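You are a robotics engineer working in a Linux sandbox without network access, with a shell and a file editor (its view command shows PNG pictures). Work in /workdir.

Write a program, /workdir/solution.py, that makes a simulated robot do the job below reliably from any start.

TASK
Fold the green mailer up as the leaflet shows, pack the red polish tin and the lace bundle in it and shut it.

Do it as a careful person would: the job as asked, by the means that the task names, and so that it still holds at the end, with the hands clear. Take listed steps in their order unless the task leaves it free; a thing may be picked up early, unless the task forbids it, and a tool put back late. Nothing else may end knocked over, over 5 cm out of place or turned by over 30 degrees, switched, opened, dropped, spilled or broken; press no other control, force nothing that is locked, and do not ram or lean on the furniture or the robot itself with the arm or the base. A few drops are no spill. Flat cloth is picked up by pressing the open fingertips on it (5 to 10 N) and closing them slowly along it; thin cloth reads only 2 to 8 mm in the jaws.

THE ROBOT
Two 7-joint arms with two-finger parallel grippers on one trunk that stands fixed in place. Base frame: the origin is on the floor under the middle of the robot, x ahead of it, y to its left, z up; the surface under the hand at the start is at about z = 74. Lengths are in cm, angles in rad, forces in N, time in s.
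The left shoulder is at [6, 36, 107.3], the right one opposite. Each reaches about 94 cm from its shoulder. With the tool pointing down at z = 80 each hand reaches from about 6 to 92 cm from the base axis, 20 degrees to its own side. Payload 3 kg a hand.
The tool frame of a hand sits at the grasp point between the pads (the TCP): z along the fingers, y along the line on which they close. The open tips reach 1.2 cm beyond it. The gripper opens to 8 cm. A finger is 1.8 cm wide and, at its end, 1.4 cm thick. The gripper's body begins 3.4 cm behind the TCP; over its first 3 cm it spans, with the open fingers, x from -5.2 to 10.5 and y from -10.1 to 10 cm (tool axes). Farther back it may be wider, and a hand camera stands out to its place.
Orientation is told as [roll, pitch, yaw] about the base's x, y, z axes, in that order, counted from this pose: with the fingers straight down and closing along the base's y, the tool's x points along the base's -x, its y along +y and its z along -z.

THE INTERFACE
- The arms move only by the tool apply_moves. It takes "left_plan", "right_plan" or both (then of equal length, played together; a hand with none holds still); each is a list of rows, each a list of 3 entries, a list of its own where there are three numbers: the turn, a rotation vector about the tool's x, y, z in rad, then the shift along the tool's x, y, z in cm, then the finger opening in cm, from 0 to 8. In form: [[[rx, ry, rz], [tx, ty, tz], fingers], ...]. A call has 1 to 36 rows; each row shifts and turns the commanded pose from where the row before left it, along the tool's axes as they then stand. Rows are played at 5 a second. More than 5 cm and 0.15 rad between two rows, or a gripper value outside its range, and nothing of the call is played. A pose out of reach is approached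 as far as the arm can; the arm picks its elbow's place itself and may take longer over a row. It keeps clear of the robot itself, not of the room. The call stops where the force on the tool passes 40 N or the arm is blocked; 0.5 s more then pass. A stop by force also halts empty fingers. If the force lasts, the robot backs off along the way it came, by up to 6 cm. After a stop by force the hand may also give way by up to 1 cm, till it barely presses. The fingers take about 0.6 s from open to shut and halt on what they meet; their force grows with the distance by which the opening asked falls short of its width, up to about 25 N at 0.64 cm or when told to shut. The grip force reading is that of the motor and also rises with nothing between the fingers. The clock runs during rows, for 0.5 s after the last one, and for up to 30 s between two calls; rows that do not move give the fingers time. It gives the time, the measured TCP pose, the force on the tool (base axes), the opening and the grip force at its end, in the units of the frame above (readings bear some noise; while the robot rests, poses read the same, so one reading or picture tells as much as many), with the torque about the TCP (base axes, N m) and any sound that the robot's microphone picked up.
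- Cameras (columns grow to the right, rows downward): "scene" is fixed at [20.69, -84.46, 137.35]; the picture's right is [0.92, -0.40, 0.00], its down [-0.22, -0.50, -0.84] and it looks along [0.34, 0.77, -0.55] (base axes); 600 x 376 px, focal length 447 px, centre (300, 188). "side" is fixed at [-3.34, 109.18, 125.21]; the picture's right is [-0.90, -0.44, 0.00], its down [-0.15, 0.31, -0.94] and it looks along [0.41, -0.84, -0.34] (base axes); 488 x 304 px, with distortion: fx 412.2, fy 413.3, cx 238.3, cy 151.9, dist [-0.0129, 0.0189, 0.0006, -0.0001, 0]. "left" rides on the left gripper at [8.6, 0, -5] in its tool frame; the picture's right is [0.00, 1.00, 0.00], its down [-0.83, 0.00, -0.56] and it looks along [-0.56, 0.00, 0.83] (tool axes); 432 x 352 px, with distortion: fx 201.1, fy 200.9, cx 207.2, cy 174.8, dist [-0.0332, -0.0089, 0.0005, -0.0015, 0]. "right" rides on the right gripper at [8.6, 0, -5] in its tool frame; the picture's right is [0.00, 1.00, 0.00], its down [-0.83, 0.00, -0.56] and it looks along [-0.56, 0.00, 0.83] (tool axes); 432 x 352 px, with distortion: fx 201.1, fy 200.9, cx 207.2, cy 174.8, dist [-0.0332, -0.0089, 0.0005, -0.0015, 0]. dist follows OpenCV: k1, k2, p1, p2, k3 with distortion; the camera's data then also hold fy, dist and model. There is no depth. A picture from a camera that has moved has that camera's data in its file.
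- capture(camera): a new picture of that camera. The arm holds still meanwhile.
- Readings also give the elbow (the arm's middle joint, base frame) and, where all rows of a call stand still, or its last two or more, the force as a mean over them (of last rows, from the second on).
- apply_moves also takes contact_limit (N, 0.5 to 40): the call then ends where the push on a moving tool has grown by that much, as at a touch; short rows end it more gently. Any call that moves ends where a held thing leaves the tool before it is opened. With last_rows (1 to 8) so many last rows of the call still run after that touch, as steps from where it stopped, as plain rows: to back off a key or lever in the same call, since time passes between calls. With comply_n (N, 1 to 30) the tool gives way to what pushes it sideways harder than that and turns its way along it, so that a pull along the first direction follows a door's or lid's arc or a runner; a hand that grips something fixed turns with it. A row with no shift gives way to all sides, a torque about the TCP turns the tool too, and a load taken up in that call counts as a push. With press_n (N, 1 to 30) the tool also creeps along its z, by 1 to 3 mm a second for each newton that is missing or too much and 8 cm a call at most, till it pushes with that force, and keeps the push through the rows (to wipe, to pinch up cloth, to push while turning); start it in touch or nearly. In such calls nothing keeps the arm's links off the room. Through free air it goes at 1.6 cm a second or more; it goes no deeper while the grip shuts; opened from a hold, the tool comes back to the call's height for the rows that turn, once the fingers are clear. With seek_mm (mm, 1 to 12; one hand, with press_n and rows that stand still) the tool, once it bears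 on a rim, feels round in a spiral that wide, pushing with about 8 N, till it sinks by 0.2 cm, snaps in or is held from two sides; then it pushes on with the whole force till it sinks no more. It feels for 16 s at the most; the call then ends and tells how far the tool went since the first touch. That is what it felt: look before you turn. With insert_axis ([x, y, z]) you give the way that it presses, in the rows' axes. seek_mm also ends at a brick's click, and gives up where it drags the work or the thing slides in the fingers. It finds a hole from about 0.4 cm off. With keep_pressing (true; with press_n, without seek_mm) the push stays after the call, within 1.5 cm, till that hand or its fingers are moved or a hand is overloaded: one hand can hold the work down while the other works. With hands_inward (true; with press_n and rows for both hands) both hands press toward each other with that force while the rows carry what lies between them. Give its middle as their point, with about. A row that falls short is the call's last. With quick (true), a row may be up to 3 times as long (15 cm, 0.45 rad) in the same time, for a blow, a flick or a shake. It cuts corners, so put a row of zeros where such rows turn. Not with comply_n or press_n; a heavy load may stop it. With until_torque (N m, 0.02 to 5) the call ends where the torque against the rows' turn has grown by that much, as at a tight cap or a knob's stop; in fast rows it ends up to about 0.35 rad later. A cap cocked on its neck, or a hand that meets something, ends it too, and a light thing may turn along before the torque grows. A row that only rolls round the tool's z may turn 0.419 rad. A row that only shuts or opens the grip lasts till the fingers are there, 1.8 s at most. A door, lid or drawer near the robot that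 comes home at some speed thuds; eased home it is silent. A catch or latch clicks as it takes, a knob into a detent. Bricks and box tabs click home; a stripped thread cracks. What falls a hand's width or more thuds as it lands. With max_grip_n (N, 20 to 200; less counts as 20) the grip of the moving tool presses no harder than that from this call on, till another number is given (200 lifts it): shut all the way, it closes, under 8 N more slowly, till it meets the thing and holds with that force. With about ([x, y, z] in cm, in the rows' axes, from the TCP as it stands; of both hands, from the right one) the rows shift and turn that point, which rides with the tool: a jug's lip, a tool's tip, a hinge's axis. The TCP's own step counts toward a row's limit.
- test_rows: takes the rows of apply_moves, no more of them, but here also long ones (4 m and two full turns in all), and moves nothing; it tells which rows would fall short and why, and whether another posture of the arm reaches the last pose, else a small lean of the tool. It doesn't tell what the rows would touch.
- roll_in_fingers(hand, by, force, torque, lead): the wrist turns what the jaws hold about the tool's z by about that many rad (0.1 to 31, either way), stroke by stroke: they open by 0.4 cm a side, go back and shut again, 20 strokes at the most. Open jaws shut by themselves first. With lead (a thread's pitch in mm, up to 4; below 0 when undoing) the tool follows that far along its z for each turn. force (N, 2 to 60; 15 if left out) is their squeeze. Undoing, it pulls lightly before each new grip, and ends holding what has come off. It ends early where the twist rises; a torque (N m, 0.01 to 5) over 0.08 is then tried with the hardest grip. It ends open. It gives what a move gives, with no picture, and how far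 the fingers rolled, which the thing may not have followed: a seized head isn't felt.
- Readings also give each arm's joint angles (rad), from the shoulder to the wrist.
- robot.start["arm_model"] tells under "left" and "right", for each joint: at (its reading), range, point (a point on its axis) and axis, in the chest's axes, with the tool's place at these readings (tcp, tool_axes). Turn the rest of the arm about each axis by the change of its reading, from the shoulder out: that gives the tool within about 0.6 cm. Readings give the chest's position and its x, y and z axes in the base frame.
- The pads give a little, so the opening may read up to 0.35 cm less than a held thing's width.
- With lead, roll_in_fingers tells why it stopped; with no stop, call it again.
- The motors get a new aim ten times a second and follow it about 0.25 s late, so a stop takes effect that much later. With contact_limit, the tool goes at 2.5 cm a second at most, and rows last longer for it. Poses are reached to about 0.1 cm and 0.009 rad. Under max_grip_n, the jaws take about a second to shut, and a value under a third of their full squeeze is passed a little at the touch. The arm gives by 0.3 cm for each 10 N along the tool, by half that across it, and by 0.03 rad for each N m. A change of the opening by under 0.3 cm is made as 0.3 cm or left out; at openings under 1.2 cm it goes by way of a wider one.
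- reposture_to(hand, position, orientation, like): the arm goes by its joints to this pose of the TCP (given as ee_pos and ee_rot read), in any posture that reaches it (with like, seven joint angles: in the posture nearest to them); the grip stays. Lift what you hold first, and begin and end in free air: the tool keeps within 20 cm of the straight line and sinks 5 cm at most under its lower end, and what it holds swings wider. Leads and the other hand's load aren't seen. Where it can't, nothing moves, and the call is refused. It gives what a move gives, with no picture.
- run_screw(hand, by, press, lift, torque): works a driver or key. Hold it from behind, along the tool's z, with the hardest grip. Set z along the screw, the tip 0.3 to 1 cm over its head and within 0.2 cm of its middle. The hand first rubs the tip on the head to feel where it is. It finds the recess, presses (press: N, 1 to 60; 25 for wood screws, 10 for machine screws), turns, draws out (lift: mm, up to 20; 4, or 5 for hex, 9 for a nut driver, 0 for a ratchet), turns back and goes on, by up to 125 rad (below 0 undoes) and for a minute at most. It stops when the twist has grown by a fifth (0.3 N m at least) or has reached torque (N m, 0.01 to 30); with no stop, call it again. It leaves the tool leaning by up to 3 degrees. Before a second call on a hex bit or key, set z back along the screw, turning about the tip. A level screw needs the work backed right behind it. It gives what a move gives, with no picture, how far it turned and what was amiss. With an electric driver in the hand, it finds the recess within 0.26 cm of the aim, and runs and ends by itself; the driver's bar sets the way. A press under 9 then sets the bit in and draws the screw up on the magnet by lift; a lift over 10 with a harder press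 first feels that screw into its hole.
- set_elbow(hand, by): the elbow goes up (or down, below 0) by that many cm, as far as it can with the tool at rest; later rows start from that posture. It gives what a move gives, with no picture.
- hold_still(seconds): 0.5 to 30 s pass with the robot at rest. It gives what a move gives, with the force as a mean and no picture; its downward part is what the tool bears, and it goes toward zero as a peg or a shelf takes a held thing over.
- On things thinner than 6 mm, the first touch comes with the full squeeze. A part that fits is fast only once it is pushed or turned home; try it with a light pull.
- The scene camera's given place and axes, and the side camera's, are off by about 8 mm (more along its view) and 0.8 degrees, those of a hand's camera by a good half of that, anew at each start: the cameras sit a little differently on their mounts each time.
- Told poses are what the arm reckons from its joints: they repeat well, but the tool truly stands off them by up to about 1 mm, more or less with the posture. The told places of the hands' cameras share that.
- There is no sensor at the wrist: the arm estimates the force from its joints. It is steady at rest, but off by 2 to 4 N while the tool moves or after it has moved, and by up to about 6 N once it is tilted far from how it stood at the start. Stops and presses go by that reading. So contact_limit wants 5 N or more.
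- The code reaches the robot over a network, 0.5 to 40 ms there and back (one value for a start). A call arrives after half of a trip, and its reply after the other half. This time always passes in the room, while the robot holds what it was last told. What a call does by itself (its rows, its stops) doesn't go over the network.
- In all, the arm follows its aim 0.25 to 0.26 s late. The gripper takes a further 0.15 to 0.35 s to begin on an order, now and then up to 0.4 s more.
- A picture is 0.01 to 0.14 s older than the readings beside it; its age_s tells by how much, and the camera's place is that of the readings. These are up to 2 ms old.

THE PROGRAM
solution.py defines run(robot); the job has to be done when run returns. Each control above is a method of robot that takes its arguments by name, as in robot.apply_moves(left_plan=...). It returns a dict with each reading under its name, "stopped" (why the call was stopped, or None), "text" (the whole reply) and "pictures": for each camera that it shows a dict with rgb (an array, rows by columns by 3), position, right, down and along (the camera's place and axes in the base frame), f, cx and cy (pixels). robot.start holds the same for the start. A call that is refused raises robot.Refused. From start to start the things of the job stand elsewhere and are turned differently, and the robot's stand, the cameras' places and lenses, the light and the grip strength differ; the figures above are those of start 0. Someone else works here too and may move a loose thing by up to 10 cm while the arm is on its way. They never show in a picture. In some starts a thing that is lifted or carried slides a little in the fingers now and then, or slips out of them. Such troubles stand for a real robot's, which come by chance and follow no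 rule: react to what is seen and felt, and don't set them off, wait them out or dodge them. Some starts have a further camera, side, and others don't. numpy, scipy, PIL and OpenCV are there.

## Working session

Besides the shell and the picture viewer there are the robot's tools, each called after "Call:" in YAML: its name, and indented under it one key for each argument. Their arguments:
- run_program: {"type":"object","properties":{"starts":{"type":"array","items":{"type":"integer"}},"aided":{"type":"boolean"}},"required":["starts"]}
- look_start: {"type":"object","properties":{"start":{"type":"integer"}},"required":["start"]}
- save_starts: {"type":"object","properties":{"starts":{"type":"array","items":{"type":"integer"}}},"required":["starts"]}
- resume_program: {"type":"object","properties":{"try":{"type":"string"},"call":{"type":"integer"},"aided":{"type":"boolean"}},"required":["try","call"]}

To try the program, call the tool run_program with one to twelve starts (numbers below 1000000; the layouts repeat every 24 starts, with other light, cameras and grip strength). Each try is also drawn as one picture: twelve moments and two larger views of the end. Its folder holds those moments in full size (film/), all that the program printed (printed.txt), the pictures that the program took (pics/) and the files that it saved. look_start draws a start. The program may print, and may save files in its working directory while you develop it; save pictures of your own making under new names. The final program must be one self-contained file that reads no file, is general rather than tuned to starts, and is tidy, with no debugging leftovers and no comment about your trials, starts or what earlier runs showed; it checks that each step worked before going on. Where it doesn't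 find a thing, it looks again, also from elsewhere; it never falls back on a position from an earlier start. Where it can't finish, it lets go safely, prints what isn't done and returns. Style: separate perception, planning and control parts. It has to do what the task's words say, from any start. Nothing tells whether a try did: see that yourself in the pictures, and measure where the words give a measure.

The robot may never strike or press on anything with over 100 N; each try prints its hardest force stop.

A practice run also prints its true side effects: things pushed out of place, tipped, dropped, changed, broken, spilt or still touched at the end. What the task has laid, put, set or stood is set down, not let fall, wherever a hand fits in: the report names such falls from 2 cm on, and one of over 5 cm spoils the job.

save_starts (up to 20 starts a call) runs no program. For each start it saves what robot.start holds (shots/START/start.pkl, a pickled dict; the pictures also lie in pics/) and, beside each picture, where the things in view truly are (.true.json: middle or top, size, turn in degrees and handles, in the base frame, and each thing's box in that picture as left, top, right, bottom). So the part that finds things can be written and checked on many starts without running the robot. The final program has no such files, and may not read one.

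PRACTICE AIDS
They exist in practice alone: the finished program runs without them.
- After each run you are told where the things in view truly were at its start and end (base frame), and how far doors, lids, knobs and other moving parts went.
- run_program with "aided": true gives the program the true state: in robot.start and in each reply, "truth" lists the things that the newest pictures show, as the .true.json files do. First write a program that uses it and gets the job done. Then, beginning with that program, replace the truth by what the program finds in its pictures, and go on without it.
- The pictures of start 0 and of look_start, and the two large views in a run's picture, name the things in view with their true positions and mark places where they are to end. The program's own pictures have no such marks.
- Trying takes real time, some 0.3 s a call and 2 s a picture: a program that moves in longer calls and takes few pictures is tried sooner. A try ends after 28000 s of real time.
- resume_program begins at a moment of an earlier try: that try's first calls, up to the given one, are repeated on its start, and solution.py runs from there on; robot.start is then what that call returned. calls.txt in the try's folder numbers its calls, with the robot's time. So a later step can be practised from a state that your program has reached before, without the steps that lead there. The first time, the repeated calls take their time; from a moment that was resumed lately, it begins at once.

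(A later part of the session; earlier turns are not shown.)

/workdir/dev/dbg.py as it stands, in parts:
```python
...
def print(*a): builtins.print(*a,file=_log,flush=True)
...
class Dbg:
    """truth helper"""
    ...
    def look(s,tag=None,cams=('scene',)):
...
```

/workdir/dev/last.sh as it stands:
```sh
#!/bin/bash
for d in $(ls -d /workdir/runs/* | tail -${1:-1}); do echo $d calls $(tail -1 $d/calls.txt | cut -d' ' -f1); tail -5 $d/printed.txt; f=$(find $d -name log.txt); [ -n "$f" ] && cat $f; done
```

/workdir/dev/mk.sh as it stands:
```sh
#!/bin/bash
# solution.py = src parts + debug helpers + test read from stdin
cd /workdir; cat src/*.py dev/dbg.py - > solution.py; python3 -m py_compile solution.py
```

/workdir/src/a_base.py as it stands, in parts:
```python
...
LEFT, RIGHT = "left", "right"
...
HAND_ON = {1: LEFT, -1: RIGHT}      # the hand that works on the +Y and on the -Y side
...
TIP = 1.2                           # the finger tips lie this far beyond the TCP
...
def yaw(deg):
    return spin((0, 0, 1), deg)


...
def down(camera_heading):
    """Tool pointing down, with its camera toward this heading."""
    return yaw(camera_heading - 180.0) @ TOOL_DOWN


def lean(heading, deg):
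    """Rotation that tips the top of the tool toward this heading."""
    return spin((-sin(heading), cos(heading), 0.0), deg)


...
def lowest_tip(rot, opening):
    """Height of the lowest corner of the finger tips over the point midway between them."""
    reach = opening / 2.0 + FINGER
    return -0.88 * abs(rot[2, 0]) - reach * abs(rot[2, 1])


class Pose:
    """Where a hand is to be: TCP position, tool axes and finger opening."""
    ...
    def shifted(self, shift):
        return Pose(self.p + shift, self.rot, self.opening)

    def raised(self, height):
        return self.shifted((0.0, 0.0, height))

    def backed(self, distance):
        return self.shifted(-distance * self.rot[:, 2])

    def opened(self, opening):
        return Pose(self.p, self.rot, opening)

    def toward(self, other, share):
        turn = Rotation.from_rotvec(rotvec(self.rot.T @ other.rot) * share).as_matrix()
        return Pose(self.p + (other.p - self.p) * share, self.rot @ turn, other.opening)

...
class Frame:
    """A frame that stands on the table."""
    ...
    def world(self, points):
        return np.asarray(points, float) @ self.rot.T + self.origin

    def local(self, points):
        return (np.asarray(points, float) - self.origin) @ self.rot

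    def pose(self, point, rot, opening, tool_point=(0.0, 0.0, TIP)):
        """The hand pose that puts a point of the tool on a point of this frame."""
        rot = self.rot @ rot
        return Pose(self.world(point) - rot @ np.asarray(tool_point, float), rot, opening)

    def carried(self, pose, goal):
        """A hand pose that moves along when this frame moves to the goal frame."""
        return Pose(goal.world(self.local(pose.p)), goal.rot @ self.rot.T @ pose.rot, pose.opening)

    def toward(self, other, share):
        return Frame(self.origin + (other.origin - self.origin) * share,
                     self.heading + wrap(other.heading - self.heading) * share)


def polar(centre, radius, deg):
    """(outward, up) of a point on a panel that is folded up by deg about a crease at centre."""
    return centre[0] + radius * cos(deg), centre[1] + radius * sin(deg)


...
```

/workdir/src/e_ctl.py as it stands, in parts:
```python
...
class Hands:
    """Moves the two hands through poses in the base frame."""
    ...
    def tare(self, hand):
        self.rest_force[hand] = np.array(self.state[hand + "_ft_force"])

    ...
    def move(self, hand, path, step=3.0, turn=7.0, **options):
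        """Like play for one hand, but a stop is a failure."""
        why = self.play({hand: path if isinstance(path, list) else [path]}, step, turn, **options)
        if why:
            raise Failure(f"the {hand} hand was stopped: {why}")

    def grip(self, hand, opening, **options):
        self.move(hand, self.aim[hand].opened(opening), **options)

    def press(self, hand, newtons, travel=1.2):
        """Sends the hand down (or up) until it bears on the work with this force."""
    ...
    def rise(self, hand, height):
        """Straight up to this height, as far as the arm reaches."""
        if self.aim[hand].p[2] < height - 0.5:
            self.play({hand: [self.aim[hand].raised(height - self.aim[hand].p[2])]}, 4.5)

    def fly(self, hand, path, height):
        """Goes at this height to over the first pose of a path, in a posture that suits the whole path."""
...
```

```bash
cd /workdir; cat src/e_ctl.py src/f_fold.py dev/dbg.py
```

```text
# ============================================================================ control: hands

class Hands:
    """Moves the two hands through poses in the base frame."""

    STIFFNESS = 28.0    # N for each cm that a hand is sent into what it touches

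    def __init__(self, robot):
        self.robot, self.state = robot, robot.start
        self.arm = {hand: Kinematics(robot.start, hand) for hand in OTHER}
        self.aim = {hand: self.measured(hand) for hand in OTHER}
        self.rest_force = {hand: np.zeros(3) for hand in OTHER}

    def measured(self, hand):
        rot = Rotation.from_euler("xyz", self.state[hand + "_ee_rot"]).as_matrix() @ TOOL_DOWN
        return Pose(self.state[hand + "_ee_pos"], rot, np.clip(self.opening(hand), 0.0, 8.0))

    def opening(self, hand):
        return self.state[hand + "_opening"]

    def joints(self, hand):
        return np.array(self.state[hand + "_joint angles"])

    def force(self, hand):
        return np.array(self.state[hand + "_ft_force"]) - self.rest_force[hand]

    def tare(self, hand):
        self.rest_force[hand] = np.array(self.state[hand + "_ft_force"])

    def play(self, paths, step=3.0, turn=7.0, **options):
        """Plays paths (hand: poses, equally many for both). Tells why it stopped early, if it did."""
        rows = {hand: [] for hand in paths}
        last = {hand: self.aim[hand] for hand in paths}
        for goals in zip(*paths.values()):
            goals = dict(zip(paths, goals))
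            n = max(last[hand].steps_to(goals[hand], step, turn) for hand in paths)
            for hand in paths:
                rows[hand] += [last[hand].toward(goals[hand], (i + 1) / n) for i in range(n)]
            last = goals
        total = len(next(iter(rows.values())))
        size = -(-total // -(-total // 36))
        for first in range(0, total, size):
            plans = {}
            for hand in paths:
                plans[hand + "_plan"] = []
                for pose in rows[hand][first:first + size]:
                    here = self.aim[hand]
                    plans[hand + "_plan"].append([rotvec(here.rot.T @ pose.rot).tolist(),
                                                  (here.rot.T @ (pose.p - here.p)).tolist(), pose.opening])
                    self.aim[hand] = pose
            self.state = self.robot.apply_moves(**plans, **options)
            why = self.state["stopped"] or next((key for key in self.state if "out of reach" in key), None)
            if why:
                for hand in paths:
                    self.aim[hand] = self.measured(hand).opened(self.aim[hand].opening)
                return why
        return None

    def move(self, hand, path, step=3.0, turn=7.0, **options):
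        """Like play for one hand, but a stop is a failure."""
        why = self.play({hand: path if isinstance(path, list) else [path]}, step, turn, **options)
        if why:
            raise Failure(f"the {hand} hand was stopped: {why}")

    def grip(self, hand, opening, **options):
        self.move(hand, self.aim[hand].opened(opening), **options)

    def press(self, hand, newtons, travel=1.2):
        """Sends the hand down (or up) until it bears on the work with this force."""
        start = self.aim[hand].p[2]
        for _ in range(8):
            missing = newtons - self.force(hand)[2]
            room = travel - (start - self.aim[hand].p[2])
            if abs(missing) < 2.5 or room < 0.05:
                break
            self.move(hand, self.aim[hand].raised(-min(room, np.clip(missing / self.STIFFNESS, -0.6, 0.6))), 0.15)
        return self.force(hand)[2] > 0.6 * newtons

    def rise(self, hand, height):
        """Straight up to this height, as far as the arm reaches."""
        if self.aim[hand].p[2] < height - 0.5:
            self.play({hand: [self.aim[hand].raised(height - self.aim[hand].p[2])]}, 4.5)

    def fly(self, hand, path, height):
        """Goes at this height to over the first pose of a path, in a posture that suits the whole path."""
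        arm = self.arm[hand]
        over = path[0].raised(max(0.0, height - path[0].p[2]))
        self.rise(hand, min(height, over.p[2]))
        score, q = arm.posture_for([over] + path)
        if score < 0.0:
            raise Failure(f"the {hand} hand cannot reach its work")
        direct, _ = arm.follow(self.joints(hand), dense(self.aim[hand], [over] + path, 8.0, 20.0))
        self.trace(hand, score, direct, q)
        if direct > min(0.5, score - 0.1):
            self.move(hand, over, 4.5, 8.0)
            return
        angles = Rotation.from_matrix(over.rot @ TOOL_DOWN.T).as_euler("xyz")
        self.state = self.robot.reposture_to(hand=hand, position=over.p.tolist(), orientation=angles.tolist(),
                                             like=q.tolist())
        self.aim[hand] = self.measured(hand).opened(self.aim[hand].opening)
        self.move(hand, over)

    def trace(self, hand, score, direct, q): print('   fly', hand, '%.2f %.2f' % (score, direct), q)


# ======================================================================== control: the folds

FRONT, BACK, SIDE = -5.65, 5.65, 9.83       # creases round the base
ROLL, SIDE_TIP, FLAP_TIP = 16.8, 22.8, 28.5
WALL = 6.27
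AXIS = 0.15                                  # height of the creases over the table
HANDLE_X = 2.5


def base_hold(box, x, y, camera, tilt_heading, tilt, opening, height=0.3):
    """Finger tips on the base of the box."""
    rot = lean(tilt_heading, tilt) @ down(camera)
    return box.pose((x, y, height - lowest_tip(rot, opening)), rot, opening)


def side_pad(box, side, camera, point, roll, opening=8.0, along=TIP, x=HANDLE_X):
    """The outer pad at a point (outward, up) across a side panel."""
    rot = lean(90 * side, roll) @ down(camera)
    return box.pose((x, side * point[0], point[1]), rot, opening, pad(rot, opening, 90 * side, along))


def handle_grip(box, side, camera, deg, opening, radius=4.4):
    """The fingers astride the inner wall of a side panel that stands up by deg."""
    out, up = polar((ROLL, AXIS), radius, deg)
    return box.pose((HANDLE_X, side * out, up), lean(90 * side, 90 - deg) @ down(camera), opening)


# ---- dev only
import builtins, traceback
np.set_printoptions(precision=2, suppress=True, linewidth=170)
_log=open('log.txt','w')
def print(*a): builtins.print(*a,file=_log,flush=True)
_P={'front wall':(None,(-5.65,0),(0,1),(-8.77,0)),'back wall':(None,(5.65,0),(0,-1),(8.8,0)),
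 'lid':('back wall',(11.95,0),(0,-1),(17.45,0)),'tuck flap':('lid',(22.92,0),(0,-1),(25.72,0))}
for _n,_s in (('left',1),('right',-1)):
    _P.update({_n+' front ear':('front wall',(-8.87,9.49*_s),(_s,0),(-8.66,12*_s)),_n+' back ear':('back wall',(8.87,9.49*_s),(_s,0),(8.66,12*_s)),
      _n+' outer wall':(None,(0,9.83*_s),(_s,0),(0,12.98*_s)),_n+' wall top':(_n+' outer wall',(0,16.12*_s),(_s,0),(0,16.48*_s)),
      _n+' inner wall':(_n+' wall top',(0,16.8*_s),(_s,0),(0,19.915*_s)),_n+' lid wing':('lid',(17.26,8.72*_s),(_s,0),(17.48,11.03*_s))})
def _ab(k): return ''.join(w[0] for w in k.split()) if ' ' in k else k
class Dbg:
    """truth helper"""
    def __init__(s,H): s.H=H; s.T={}; s.a={}; s.M=None
    def look(s,tag=None,cams=('scene',)):
        fresh={}
        for c in cams:
            try: rep=s.H.robot.capture(camera=c)
            except s.H.robot.Refused: continue
            for t in rep.get('truth') or []: fresh[t['name'].replace('green mailer ','')]=t
        s.T.update(fresh); a={_ab(k):t['now'] for k,t in fresh.items() if 'now' in t}; s.a.update(a)
        m=fresh.get('green mailer')
        if m:
            th=[]
            for k,t in fresh.items():
                if k in('front wall','back wall','lid','tuck flap'): th.append(np.degrees(np.arctan2(t['axis'][1],t['axis'][0]))-(90 if k=='front wall' else -90))
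            s.M=Frame((*m['centre'][:2],74.),m['yaw']+90)
            A=[(0,0)];B=[m['centre'][:2]]
            for k in('front wall','back wall','left outer wall','right outer wall'):
                if k in fresh: A.append(_P[k][1]); B.append(fresh[k]['pivot'][:2])
            if len(A)>2 and m['tilt']<2:
                A=np.array(A);B=np.array(B); x=A-A.mean(0); c=B-B.mean(0)
                th=np.degrees(np.arctan2((x[:,0]*c[:,1]-x[:,1]*c[:,0]).sum(),(x*c).sum())); th=s.M.heading+np.clip(wrap(th-s.M.heading),-.5,.5)
                s.M=Frame((*(B.mean(0)-yaw(th)[:2,:2]@A.mean(0)),74.),th)
        if tag is not None:
            print(tag,'|',' '.join('%s=%.0f'%(k,v) for k,v in sorted(a.items()) if abs(v)>1.6),'|',('%.1f %.1f z%.1f yaw%.0f tilt%d'%(*m['centre'],m['yaw']+90,m['tilt'])) if m else '?','|',
              *['%s%s/%.2f'%(h[0].upper(),(s.M.rot.T@s.H.force(h)).round().astype(int),s.H.opening(h)) for h in OTHER],'t%.0f'%s.H.state['time_s'])
            builtins.print(repr(dict(tag=str(tag),a=s.a,o=s.M.origin.tolist(),yaw=s.M.heading,**{h:(s.H.measured(h).p.tolist(),s.H.measured(h).rot.tolist(),s.H.opening(h)) for h in OTHER})),file=open('states.txt','a'))
        return s.M
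def guarded(f):
    def run(robot):
        try: f(robot)
        except Exception: print(traceback.format_exc()[-700:])
    return run
```

```bash
cd /workdir; cat dev/geo.py dev/vis.py dev/lay.py; sed -n '/^def run/,$p;/^@guarded/,$p' solution.py | awk '!s[$0]++' | head -90; python3 dev/lay.py
```

```text
import numpy as np, cv2
from scipy.spatial import ConvexHull
from scipy.spatial.transform import Rotation as Rot
R0=np.diag([-1.,1.,-1.])
def Rv(v,d): return Rot.from_rotvec(np.radians(d)*np.array(v,float)).as_matrix()
Rx=lambda d:Rv((1,0,0),d); Ry=lambda d:Rv((0,1,0),d); Rz=lambda d:Rv((0,0,1),d)
rect=lambda a,b,c,d:[(a,c),(b,c),(b,d),(a,d)]
P={'base':(None,(0,0),(0,1),rect(-5.65,5.65,-9.83,9.83)),'fw':(None,(-5.65,0),(0,1),rect(-11.9,-5.65,-9.49,9.49)),'bw':(None,(5.65,0),(0,-1),rect(5.65,11.95,-9.49,9.49)),
 'lid':('bw',(11.95,0),(0,-1),rect(11.95,22.92,-8.72,8.72)),'tf':('lid',(22.92,0),(0,-1),[(22.92,-8.4),(27.5,-8.4),(28.5,-7),(28.5,7),(27.5,8.4),(22.92,8.4)])}
EAR=[(0,.3),(4.6,.3),(5,.7),(5,4.7),(2.6,6),(0,6.05)]
for n,s in (('l',1),('r',-1)):
    P[n+'fe']=('fw',(0,9.49*s),(s,0),[(-5.65-h,s*(9.49+a)) for a,h in EAR]); P[n+'be']=('bw',(0,9.49*s),(s,0),[(5.65+h,s*(9.49+a)) for a,h in EAR])
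    P[n+'ow']=(None,(0,9.83*s),(s,0),rect(-5.55,5.55,9.83*s,16.12*s)); P[n+'wt']=(n+'ow',(0,16.12*s),(s,0),rect(-5.2,5.2,16.12*s,16.8*s))
    P[n+'iw']=(n+'wt',(0,16.8*s),(s,0),[(-5.2,16.8*s),(5.2,16.8*s),(5,22.8*s),(-5,22.8*s)])
    P[n+'lw']=('lid',(0,8.72*s),(s,0),[(x,y*s) for x,y in [(12.3,8.72),(12.7,10.2),(13.6,11.6),(15.2,13),(17.2,14.05),(20.6,14.05),(22.3,8.72)]])
def put(n,V,a):
    V=np.array(V,float)
    while n and n!='base':
        par,pv,ax,_=P[n]; pv=np.array([*pv,.15]); V=pv+(V-pv)@Rv((*ax,0),a.get(n,0)).T; n=par
    return V
def mailer(a): return {n:put(n,[(x,y,z) for x,y in P[n][3] for z in (0,.3)],a) for n in P}
def box(x,y,z): return [(a,b,c) for a in x for b in y for c in z]
def hand(p,R,g,tag=''):
    S={}
    for n,s in (('f+',1),('f-',-1)):
        S[n]=[(x,s*(g/2+y),z) for x in (-.88,.88) for y,z in ((0,1.2),(1.4,1.2),(2.6,-2.2),(2.6,-3.4),(0,-3.4))]
    S['body']=box((-2.2,2.2),(-10.2,10.2),(-3.4,))+box((-3.2,3.2),(-10.2,10.2),(-7,-10.5))
    S['blk']=box((-5.2,0),(-1.6,1.6),(-4.3,-7.8)); S['cam']=box((8.1,10.5),(-1.3,1.3),(-3.8,-6.6)); S['brk']=box((2,9),(-1,1),(-6.5,-7.5))
    S['l7']=[(4.6*np.cos(t),4.6*np.sin(t),z) for t in np.arange(12)*np.pi/6 for z in (-10.5,-17)]
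    S['l6']=[(5.5*np.cos(t),5.5*np.sin(t),z) for t in np.arange(12)*np.pi/6 for z in (-17,-28)]
    return {tag+n:np.array(V,float)@R.T+p for n,V in S.items()}
def dist(A,B):
    """separating-axis gap (negative: overlap)"""
    ha,hb=ConvexHull(A,qhull_options='QJ'),ConvexHull(B,qhull_options='QJ')
    def dirs(h,V):
        e=np.vstack([V[h.simplices[:,i]]-V[h.simplices[:,i-1]] for i in range(3)]); e/=np.linalg.norm(e,axis=1)[:,None]+1e-9
        e*=np.sign(e@[.61,.53,.59])[:,None]; return np.unique(e.round(2),axis=0)
    c=np.cross(dirs(ha,A)[:,None],dirs(hb,B)[None]).reshape(-1,3); N=np.vstack([ha.equations[:,:3],hb.equations[:,:3],c]); l=np.linalg.norm(N,axis=1); N=N[l>.05]/l[l>.05,None]
    a,b=A@N.T,B@N.T; return np.maximum(a.min(0)-b.max(0),b.min(0)-a.max(0)).max()
def near(H,S,lim=1.,table=True):
    out=[]
    for h,A in H.items():
        if table and A[:,2].min()<lim: out.append((h,'table',round(A[:,2].min(),1)))
        for n,B in S.items():
            if max((A.min(0)-B.max(0)).max(),(B.min(0)-A.max(0)).max())<lim:
                d=dist(A,B)
                if d<lim: out.append((h,n,round(d,1)))
    return ' '.join('%s/%s:%.1f'%o for o in out)
def render(S,az,el,c=(0,0,8),w=50,n=360):
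    d=-np.array([np.cos(np.radians(el))*np.cos(np.radians(az)),np.cos(np.radians(el))*np.sin(np.radians(az)),np.sin(np.radians(el))])
    r=np.array([-np.sin(np.radians(az)),np.cos(np.radians(az)),0]); u=np.cross(-d,r); m=int(n*.8)
    X,Y=np.meshgrid((np.arange(n)-n/2)*w/n,-(np.arange(m)-m/2)*w/n); O=np.array(c)+X[...,None]*r+Y[...,None]*u
    Z=np.full((m,n),1e9); I=np.full((m,n,3),235.); ID=np.zeros((m,n),int)
    for k,(name,V) in enumerate(S.items()):
        E=np.unique(ConvexHull(V).equations.round(4),axis=0); q=E[:,:3]@d; q=np.where(abs(q)<1e-6,1e-6,q); T=-(O@E[:,:3].T+E[:,3])/q
        t0=np.where(q<0,T,-1e9); f=t0.argmax(-1); t0=t0.max(-1); t1=np.where(q>0,T,1e9).min(-1); hit=(t0<t1)&(t0<Z)
        col=(70,170,90) if name in P else (90,120,230) if name[0]=='L' else (230,110,90)
        sh=.55+.45*np.abs(E[:,:3]@(.5*u+.3*r-.8*d)); Z[hit]=t0[hit]; I[hit]=sh[f[hit]][:,None]*col; ID[hit]=k*99+f[hit]+1
    I[1:][ID[1:]!=ID[:-1]]*=.6; I[:,1:][ID[:,1:]!=ID[:,:-1]]*=.6
    return I.astype(np.uint8)
def show(scenes,views=((180,0),(90,0),(180,90),(215,30)),f='tmp/a.png',**k):
    cv2.imwrite(f,np.vstack([np.hstack([render(S,*v,**k) for v in views]) for S in scenes])[...,::-1])
def at(p,R,g,off=(0,0,1.2)): return (np.array(p,float)-R@np.array(off,float),R,g)
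import cv2,numpy as np,json,glob,os,sys
def load(path):
    d=json.load(open(path.replace('.png','.json'))); d['rgb']=cv2.imread(path)[...,::-1].copy()
    for k in ('position','right','down','along'): d[k]=np.array(d[k])
    return d
def project(c,P):
    d=P-c['position']; z=d@c['along']; x=d@c['right']/z; y=d@c['down']/z
    if 'dist' in c:
        k1,k2,p1,p2,k3=c['dist']; r=x*x+y*y; s=1+k1*r+k2*r*r+k3*r**3
        bad=r>2.5
        x,y=x*s+2*p1*x*y+p2*(r+2*x*x),y*s+p1*(r+2*y*y)+2*p2*x*y
        x=np.where(bad,99,x)
    x=np.where(z>0,x,99)
    return np.stack([c['cx']+c['f']*x,c['cy']+c.get('fy',c['f'])*y],-1)
def ortho(c,org,ang,xr,yr,res,z):
    X,Y=np.meshgrid(np.arange(*xr,res),np.arange(yr[1],yr[0],-res))
    a=np.radians(ang); P=np.stack([org[0]+X*np.cos(a)-Y*np.sin(a),org[1]+X*np.sin(a)+Y*np.cos(a),X*0+z],-1)
    uv=project(c,P).astype(np.float32)
    return cv2.remap(c['rgb'],uv[...,0],uv[...,1],cv2.INTER_CUBIC)
import json,glob
for s in range(24):
    T={}
    for f in glob.glob(f'shots/{s}/pics/*.true.json'):
        d=json.load(open(f)); d=d if isinstance(d,list) else d.get('things',d)
        for t in d: T[t['name']]=t
    m=T['green mailer']; 
    o=[(k,t.get('centre'),t.get('size'),t.get('yaw')) for k,t in T.items() if 'mailer' not in k and 'tin' not in k and 'lace' not in k]
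    print(s,m['centre'][:2],round((m['yaw']+90+180)%360-180),'tin',T.get('red polish tin',{}).get('centre',[0,0])[:2],'lace',T.get('lace bundle',{}).get('centre',[0,0])[:2],T.get('lace bundle',{}).get('yaw'),o)
@guarded
def run(robot):
    H=Hands(robot); D=Dbg(H); M=D.look('start'); s=-1; cam=180; G=Frame((45,10,74),0)
    hold=base_hold(M,HANDLE_X,-3*s,-90*s,-90*s,15,6)
    H.fly(LEFT,[hold],100); H.move(LEFT,hold.raised(.7)); H.tare(LEFT); H.move(LEFT,hold,.2); H.press(LEFT,9)
    L=lambda y,z,roll=3,**k: side_pad(M,s,cam,(y,z),roll,**k)
    grip=handle_grip(M,s,cam,55,0)
    H.fly(RIGHT,[L(23.6,1),grip,M.carried(grip,G)],100); H.move(RIGHT,L(23.6,1)); H.tare(RIGHT); H.move(RIGHT,L(23.6,-.03),.25)
    H.move(RIGHT,L(22.45,-.03),.2); H.move(RIGHT,[L(22.4,.6),L(22.25,1.6)],.4); D.look('lift')
    H.move(RIGHT,[L(23.6,1.6),L(23.6,-.03)],.5); M=D.look('down'); H.press(LEFT,24); H.move(RIGHT,L(22.55,-.03),.2)
    H.move(RIGHT,[L(*polar((16.4,0),6.15,t),3+max(0,t-15)*32/40) for t in range(5,56,5)],1); D.look('up')
    H.move(RIGHT,[L(*polar((ROLL,AXIS),r,53),35) for r in (5.4,4.4)],.6); D.look('slid')
    for g in (6,4,2): H.move(RIGHT,[L(*polar((ROLL,AXIS),4.4,53),35,opening=g)]*2,1)
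    grip=handle_grip(M,s,cam,55,0); H.move(RIGHT,[grip]*3,1); M=D.look('gripped')
    H.rise(LEFT,100); H.move(RIGHT,grip.raised(.4),1); D.look('free')
    H.move(RIGHT,[M.carried(grip.raised(.4),M.toward(G,f)) for f in (.25,.5,.75,1)],1.5,4); M=D.look('dragged')
    grip=H.aim[RIGHT].raised(-.4)
    def K(deg,roll,g=8,r=22.75,along=.3):
        rot=lean(0,roll)@down(90); o,u=polar((BACK,AXIS),r,deg); return M.pose((o,-2,u),rot,g,pad(rot,g,0,along))
    stroke=[K(t,20-t*.2,8,22.7-min(t,20)*.005) for t in range(10,140,8)]
    H.fly(LEFT,[K(4,20).shifted((1.2,0,0))]+stroke,95); H.move(LEFT,K(4,20).shifted((1.2,0,0))); H.tare(LEFT)
    H.move(RIGHT,grip.raised(2.8),1); D.look('lifted',('scene','left')); print(D.T['tuck flap']['centre'],M.local(D.T['tuck flap']['centre']))
    H.move(LEFT,K(4,20),.3); H.move(RIGHT,grip,.6); H.tare(RIGHT); D.look('propped'); H.press(RIGHT,12); D.look('pressed')
    for i in range(0,len(stroke),3): H.move(LEFT,stroke[i:i+3],2.5); D.look(10+8*i+16)
    H.move(LEFT,stroke[::-1][1:10],2.5); H.move(LEFT,H.aim[LEFT].backed(5)); D.look('released')
0 [45.2, 10.8] 18 tin [51.6, 37.5] lace [63.2, -5.1] -134.0 []
1 [36.1, 15.2] -11 tin [46.0, 44.6] lace [31.0, -27.7] -114.0 []
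2 [37.9, -9.0] 20 tin [40.4, 20.0] lace [43.0, -40.1] -10.0 [('leaflet', [72.3, -36.6, 87.3], [42.0, 19.3, 26.5], -109.0)]
3 [48.9, 0.7] -15 tin [37.0, 31.4] lace [39.7, -38.5] 166.0 [('leaflet', [76.3, -37.6, 87.3], [42.0, 19.3, 26.5], -89.0)]
4 [58.8, 7.1] 21 tin [69.5, 38.4] lace [57.2, -29.5] -106.0 [('leaflet', [93.4, -29.8, 87.3], [42.0, 19.3, 26.5], -100.0)]
5 [41.1, -2.9] -26 tin [60.8, 14.4] lace [43.9, -31.8] 168.0 []
6 [60.2, 6.4] -17 tin [39.2, 31.8] lace [63.4, -25.1] -164.0 []
7 [51.4, -6.1] -16 tin [32.7, 30.9] lace [31.3, -23.5] -19.0 [('leaflet', [72.3, -48.1, 87.3], [42.0, 19.3, 26.5], -106.0)]
8 [36.2, 13.1] 1 tin [54.9, 34.0] lace [46.4, -27.3] -149.0 [('leaflet', [72.3, -35.2, 87.3], [42.0, 19.3, 26.5], -88.0)]
9 [56.8, -2.3] -71 tin [35.7, 28.0] lace [46.5, -35.4] -51.0 []
10 [41.2, -2.3] 7 tin [48.1, 31.0] lace [47.3, -33.5] 84.0 [('leaflet', [69.8, -42.1, 87.3], [42.0, 19.3, 26.5], -92.0)]
11 [62.7, 10.0] -95 tin [46.9, 38.6] lace [63.5, -34.2] 172.0 [('leaflet', [86.5, -22.2, 87.3], [42.0, 19.3, 26.5], -96.0)]
12 [40.9, -5.8] -33 tin [49.5, 28.5] lace [40.7, -33.5] 159.0 []
13 [51.3, 9.3] 7 tin [58.0, 37.8] lace [46.5, -24.9] -71.0 [('leaflet', [84.8, -32.5, 87.3], [42.0, 19.3, 26.5], -77.0)]
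14 [51.5, 13.9] -18 tin [43.6, 38.0] lace [58.6, -27.9] -2.0 []
15 [60.6, -3.2] 42 tin [54.9, 27.0] lace [55.6, -26.7] -2.0 [('leaflet', [87.8, -40.8, 87.3], [42.0, 19.3, 26.5], -94.0)]
16 [44.8, 4.0] -15 tin [38.6, 31.1] lace [30.0, -27.7] -136.0 [('leaflet', [65.7, -38.3, 87.3], [42.0, 19.3, 26.5], -72.0)]
17 [58.5, 4.9] 66 tin [36.1, 23.4] lace [62.3, -19.7] -25.0 [('leaflet', [80.7, -39.3, 87.3], [42.0, 19.3, 26.5], -86.0)]
18 [43.8, -13.4] -8 tin [66.3, 5.8] lace [37.0, -40.6] 150.0 []
19 [45.0, -11.1] 121 tin [44.2, 27.6] lace [53.5, -33.6] -28.0 [('leaflet', [79.2, -45.0, 87.3], [42.0, 19.3, 26.5], -108.0)]
20 [52.4, -9.2] 119 tin [65.8, 25.8] lace [55.7, -30.8] 176.0 []
21 [55.3, 9.7] 153 tin [62.4, 41.3] lace [36.3, -34.9] 18.0 [('leaflet', [74.1, -35.2, 87.3], [42.0, 19.3, 26.5], -81.0)]
22 [54.4, 1.3] 7 tin [65.2, 25.1] lace [53.3, -37.0] -75.0 []
23 [45.3, 2.1] 115 tin [38.9, 41.0] lace [40.7, -28.3] -73.0 []
```

View /workdir/start0/pics/000_scene.png

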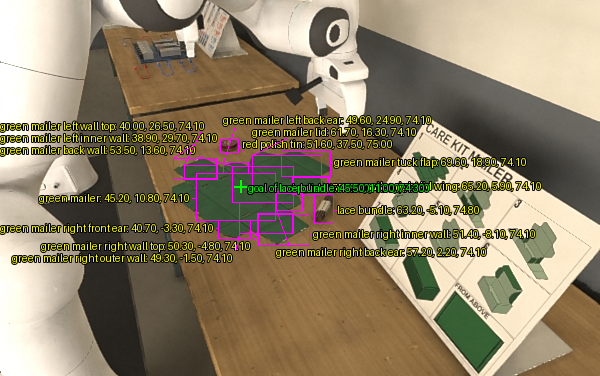

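```bash
cd /workdir
cat > src/f_fold.py <<'E'


# ======================================================================= planning: the folds

BASE_X, BASE_Y = 5.65, 9.83                  # creases round the base
WALL, ROLL, SIDE_TIP, FLAP_TIP = 6.27, 16.8, 22.8, 28.5
AXIS = 0.15                                  # height of the creases over the table


def base_hold(box, x, y, camera, tilt, opening, height=0.3):
    """Finger tips on the base of the box, the tool leaning toward its camera."""
    rot = lean(camera, tilt) @ down(camera)
    return box.pose((x, y, height - lowest_tip(rot, opening)), rot, opening)


class Crease:
    """Hand poses for a panel that folds up about a level crease, with the fingers closing across it.

    The panel lies toward heading, the crease is offset from the middle of the base, and the hand
    works at the place along (to the left of heading).
    """

    def __init__(self, box, heading, offset, along, camera):
        self.box, self.heading, self.offset, self.along, self.camera = box, heading, offset, along, camera

    def at(self, out, up, roll, opening=8.0, reach=TIP):
        """The outer pad, at reach along the finger, on a point beyond the crease."""
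        rot = lean(self.heading, roll) @ down(self.camera)
        point = yaw(self.heading) @ (self.offset + out, self.along, up)
        return self.box.pose(point, rot, opening, pad(rot, opening, self.heading, reach))

    def pad(self, radius, deg, roll, opening=8.0, reach=TIP):
        return self.at(*polar((0.0, AXIS), radius, deg), roll, opening, reach)

    def pinch(self, radius, deg, opening=0.0):
        """The fingers astride the panel, with the TCP at this radius."""
        return self.pad(radius, deg, 90.0 - deg, 0.0, 0.0).opened(opening)

    def closing(self, radius, deg):
        """From the outer pad flat on the panel to a pinch."""
        return [self.pad(radius, deg - 2.0, 90.0 - deg, opening, 0.0) for opening in (8, 6.5, 5, 3.5, 2, 1.5, 1.5)
                ] + [self.pinch(radius, deg)] * 3


def tilted(box, pose, heading, offset, deg):
    """A hand pose turned about a line on the table, so that what lies toward heading rises."""
    turn = lean(box.heading + heading, -deg)
    pivot = box.world(yaw(heading) @ (offset, 0.0, 0.0))
    return Pose(pivot + turn @ (pose.p - pivot), turn @ pose.rot, pose.opening)
E
cat > dev/steps.py <<'E'

def make_handle(H,D,s,G,cam=180,x=2.5):
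    M=D.look('start'); me,ot=HAND_ON[s],HAND_ON[-s]
    hold=base_hold(M,x,-3*s,-90*s,15,6)
    H.fly(ot,[hold],100); H.move(ot,hold.raised(.7)); H.tare(ot); H.move(ot,hold,.2); H.press(ot,9)
    C=Crease(M,90*s,ROLL,-s*x,cam); grip=C.pinch(5.0,55)
    H.fly(me,[C.at(6.8,1,3),grip,M.carried(grip,G)],100); H.move(me,C.at(6.8,1,3)); H.tare(me); H.move(me,C.at(6.8,-.03,3),.25)
    H.move(me,C.at(5.65,-.03,3),.2); H.move(me,[C.at(5.6,.6,3),C.at(5.45,1.6,3)],.4)
    H.move(me,[C.at(6.8,1.6,3),C.at(6.8,-.03,3)],.5); M=D.look('down'); C.box=M; H.press(ot,24); H.move(me,C.at(5.75,-.03,3),.2)
    H.move(me,[C.at(*polar((-.4,0),6.15,t),3+max(0,t-15)*32/40) for t in range(5,56,5)],1)
    H.move(me,C.closing(5.0,55),1); M=D.look('gripped'); grip=H.aim[me]
    H.rise(ot,100)
    H.move(me,[M.carried(grip.raised(.4),M.toward(G,f)) for f in (0,.25,.5,.75,1)],1.5,4); H.move(me,H.aim[me].raised(-.4)); return D.look('dragged')

def front_wall(H,D,s):
    M=D.look(); me,ot=HAND_ON[-s],HAND_ON[s]; grip=H.aim[ot]
    C=Crease(M,180,BASE_X,6.5*s,-90*s)
    stroke=[C.pad(6.1,t,30+t/11,8,.5) for t in range(13,56,6)]
    out=stroke[0].shifted(M.rot@(-1.5,0,0))
    H.fly(me,[out]+stroke+[C.pinch(5.2,t) for t in (55,90,122)],100); H.move(me,out); H.tare(me)
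    H.move(ot,tilted(M,grip,180,-FLAP_TIP,5).raised(1),1); D.look('tilted'); print(M.local(D.T['front wall']['centre']))
    H.move(me,stroke[0],.4); H.move(ot,[grip,grip.opened(3),grip.opened(3),grip.opened(3),grip.opened(3).backed(4)],1); D.look('propped')
    hold=base_hold(M,0,5.5*s,0,15,5)
    H.fly(ot,[hold],90); H.move(ot,hold.raised(2)); H.tare(ot); H.move(ot,hold,.3); H.press(ot,24); D.look('held')
    H.move(me,stroke,.6); D.look('stroked'); H.move(me,C.closing(5.2,55),1); M=D.look('pinched')
    H.move(ot,[hold.backed(9),hold.backed(9).shifted(M.rot@(10,18*s,8))])
    for a in (90,110,122): H.move(me,C.pinch(4.95,a-16),9,8) ; H.move(me,[C.pinch(4.95,a-8),C.pinch(4.95,a)]); D.look(a)
    H.move(me,[C.pinch(5.1,t) for t in (114,106,98,90,82,74)]); p=C.pinch(5.1,74,4); H.move(me,[p,p,p,p.backed(4)]); return D.look('front done')

def back_wall(H,D):
    M=D.look(); me,ot=LEFT,RIGHT
    hold=base_hold(M,-1.5,-4.5,180,0,6)
    H.fly(ot,[hold],90); H.move(ot,hold.raised(.7)); H.tare(ot); H.move(ot,hold,.2); H.press(ot,9)
    C=Crease(M,0,BASE_X,3,90); L=FLAP_TIP-BASE_X
    stroke=[C.pad(L-.15,t,min(40,90-t),8,.2) for t in range(10,71,6)]
    H.fly(me,[C.at(L+.8,1,3)]+stroke+[C.pinch(L-1.1,t) for t in (70,100,135)],95); H.move(me,C.at(L+.8,1,3)); H.tare(me); H.move(me,C.at(L+.8,-.03,3),.25)
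    H.move(me,C.at(L-.35,-.03,3),.2); H.move(me,[C.at(L-.4,.6,3),C.at(L-.45,1.6,12)],.4,3); D.look('lift')
    H.move(me,[C.at(L-.5,2.6,30),stroke[0]],.5,4); D.look('hooked'); H.press(ot,22)
    H.move(me,stroke[:5],2.5); D.look(34); H.move(me,stroke[5:],2.5); D.look(70)
    H.move(me,C.closing(L-1.2,70),1.5); D.look('pinched'); H.move(me,[C.pinch(L-1.3,t) for t in (76,82,88)]); D.look(88)
    H.move(ot,[hold.raised(8),hold.raised(8).shifted(M.rot@(-6,-24,4))])
    for a in (106,124,142): H.move(me,[C.pinch(L-1.4,t) for t in (a-12,a-6,a)]); D.look(a)
    H.move(me,[C.pinch(L-1.2,t) for t in range(136,75,-6)]); p=H.aim[me].opened(8); H.move(me,[p,p,p,p.backed(4)]); return D.look('back done')
E
sed -i 's#dev/dbg.py -#dev/dbg.py dev/steps.py -#' dev/mk.sh
dev/mk.sh <<'E'
@guarded
def run(robot):
    H=Hands(robot); D=Dbg(H); G=Frame((45,10,74),0)
    make_handle(H,D,1,G); front_wall(H,D,1); back_wall(H,D)
E
```

```text
(no output)
```

Call:
run_program:
  starts: [13]
  aided: true

```text
start 13: the program ran to its end; ended at 18 s after 11 calls; force stops 1, the hardest at 40 N; side effects: wm box back is still touched; picture: runs/021_start13/film.png
truly, at the start (base frame, cm): green mailer middle [51.3, 9.3, 74.1], turned -83.0 degrees; red polish tin middle [58.0, 37.8, 75.0], turned -47.0 degrees; green mailer inside top [51.7, 9.4, 74.3], turned -83.0 degrees; lace bundle middle [46.5, -24.9, 74.8], turned -71.0 degrees; green mailer right back ear middle [61.3, -1.5, 74.1], turned to 0.0 degrees (shut 90.0, open 0.0); green mailer right inner wall middle [53.7, -10.4, 74.1], turned to 0.0 degrees (shut 90.0, open 0.0); green mailer right wall top middle [53.3, -7.0, 74.1], turned to 0.0 degrees (shut 90.0, open 0.0); green mailer right lid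 wing middle [70.0, 0.5, 74.1], turned to 0.0 degrees (shut 90.0, open 0.0); green mailer right outer wall middle [52.8, -3.6, 74.1], turned to -0.0 degrees (shut 90.0, open 0.0); green mailer left inner wall middle [48.8, 29.1, 74.1], turned to 0.0 degrees (shut 90.0, open 0.0); green mailer left wall top middle [49.2, 25.7, 74.1], turned to 0.0 degrees (shut 90.0, open 0.0); green mailer left back ear middle [58.4, 22.3, 74.1], turned to 0.0 degrees (shut 90.0, open 0.0); green mailer left outer wall middle [49.7, 22.2, 74.1], turned to -0.0 degrees (shut 90.0, open 0.0); leaflet middle [84.8, -32.5, 87.3], turned -77.0 degrees; green mailer left lid wing middle [67.3, 22.4, 74.1], turned to 0.0 degrees (shut 90.0, open 0.0); green mailer right front ear middle [44.1, -3.6, 74.1], turned to -0.0 degrees (shut 90.0, open 0.0)
truly, at the end (base frame, cm): green mailer middle [51.4, 8.4, 74.2], turned -83.0 degrees; red polish tin middle [58.0, 37.8, 75.0], turned -47.0 degrees; green mailer inside top [51.8, 8.4, 74.3], turned -83.0 degrees; lace bundle middle [46.5, -24.9, 74.8], turned -71.0 degrees; green mailer left inner wall middle [48.9, 28.2, 74.3], turned to 0.0 degrees (shut 90.0, open 0.0); green mailer left wall top middle [49.4, 24.8, 74.2], turned to 0.0 degrees (shut 90.0, open 0.0); green mailer back wall middle [60.2, 9.5, 74.1], turned to -0.0 degrees (shut 90.0, open 0.0); green mailer left outer wall middle [49.8, 21.3, 74.2], turned to 0.6 degrees (shut 90.0, open 0.0); green mailer left back ear middle [58.5, 21.4, 74.2], turned to 0.0 degrees (shut 90.0, open 0.0); green mailer right outer wall middle [53.1, -4.5, 74.2], turned to 0.0 degrees (shut 90.0, open 0.0); green mailer right back ear middle [61.5, -2.4, 74.2], turned to 0.0 degrees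 (shut 90.0, open 0.0); green mailer front wall middle [42.7, 7.3, 74.2], turned to 0.0 degrees (shut 90.0, open 0.0); green mailer left front ear middle [41.3, 19.2, 74.2], turned to 0.0 degrees (shut 90.0, open 0.0); green mailer right wall top middle [53.5, -8.0, 74.2], turned to 0.0 degrees (shut 90.0, open 0.0); green mailer right front ear middle [44.3, -4.6, 74.2], turned to 0.0 degrees (shut 90.0, open 0.0); green mailer lid middle [68.7, 10.6, 74.1], turned to 0.0 degrees (shut 90.0, open 0.0)
truly, parts that move: green mailer right back ear turns from 90 (shut) to 0 (open) degrees: 0 at the start, 0 to 0 on the way, 0 at the end; green mailer right inner wall turns from 90 (shut) to 0 (open) degrees: 0 at the start, 0 to 0 on the way, -0 at the end; green mailer right wall top turns from 90 (shut) to 0 (open) degrees: 0 at the start, 0 to 0 on the way, 0 at the end; green mailer right lid wing turns from 90 (shut) to 0 (open) degrees: 0 at the start, 0 to 0 on the way, 0 at the end; green mailer right outer wall turns from 90 (shut) to 0 (open) degrees: -0 at the start, -0 to -0 on the way, 0 at the end; green mailer left inner wall turns from 90 (shut) to 0 (open) degrees: 0 at the start, 0 to 0 on the way, 0 at the end; green mailer left wall top turns from 90 (shut) to 0 (open) degrees: 0 at the start, 0 to 0 on the way, 0 at the end; green mailer left back ear turns from 90 (shut) to 0 (open) degrees: 0 at the start, 0 to 0 on the way, 0 at the end
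```

```bash
cd /workdir; dev/last.sh
```

```text
/workdir/runs/021_start13 calls 11
start |  | 51.3 9.3 z74.1 yaw7 tilt0 | L[0 0 0]/7.99 R[0 0 0]/7.99 t0
   fly right 0.36 0.28 [-0.31  0.56  1.1   1.91 -0.37  0.84 -0.77]
   fly left 0.48 0.14 [-1.54  0.97  1.81  2.39 -0.96  1.24  0.96]
 line 409, in run
    try: f(robot)
         ~^^^^^^^
  File "solution.py", line 458, in run
    make_handle(H,D,1,G); front_wall(H,D,1); back_wall(H,D)
    ~~~~~~~~~~~^^^^^^^^^
  File "solution.py", line 419, in make_handle
    H.move(me,C.at(5.65,-.03,3),.2); H.move(me,[C.at(5.6,.6,3),C.at(5.45,1.6,3)],.4)
                                     ~~~~~~^^^^^^^^^^^^^^^^^^^^^^^^^^^^^^^^^^^^^^^^^
  File "solution.py", line 275, in move
    raise Failure(f"the {hand} hand was stopped: {why}")
<run_path>.Failure: the left hand was stopped: stopped in row 2 (right hand): the force on the tool passed its limit at 40 N (the readings are from after the stop); the commanded pose is now the measured one
```

```bash
cd /workdir; cut -c1-260 runs/021_start13/calls.txt; ls runs/021_start13/ runs/021_start13/film
```

```text
1 0.0 s capture
2 3.2 s apply_moves
3 5.3 s apply_moves
4 6.6 s apply_moves
5 7.5 s apply_moves
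6 11.4 s reposture_to
7 12.1 s apply_moves
8 14.2 s apply_moves
9 15.7 s apply_moves
10 17.4 s apply_moves
11 18.2 s apply_moves
runs/021_start13/:
calls.txt
film
film.png
log.txt
pics
printed.txt
solution.py
states.txt

runs/021_start13/film:
00_0s.png
01_0s.png
02_0s.png
03_0s.png
04_5s.png
05_5s.png
06_11s.png
07_11s.png
08_17s.png
09_17s.png
10_18s.png
11_18s.png
```

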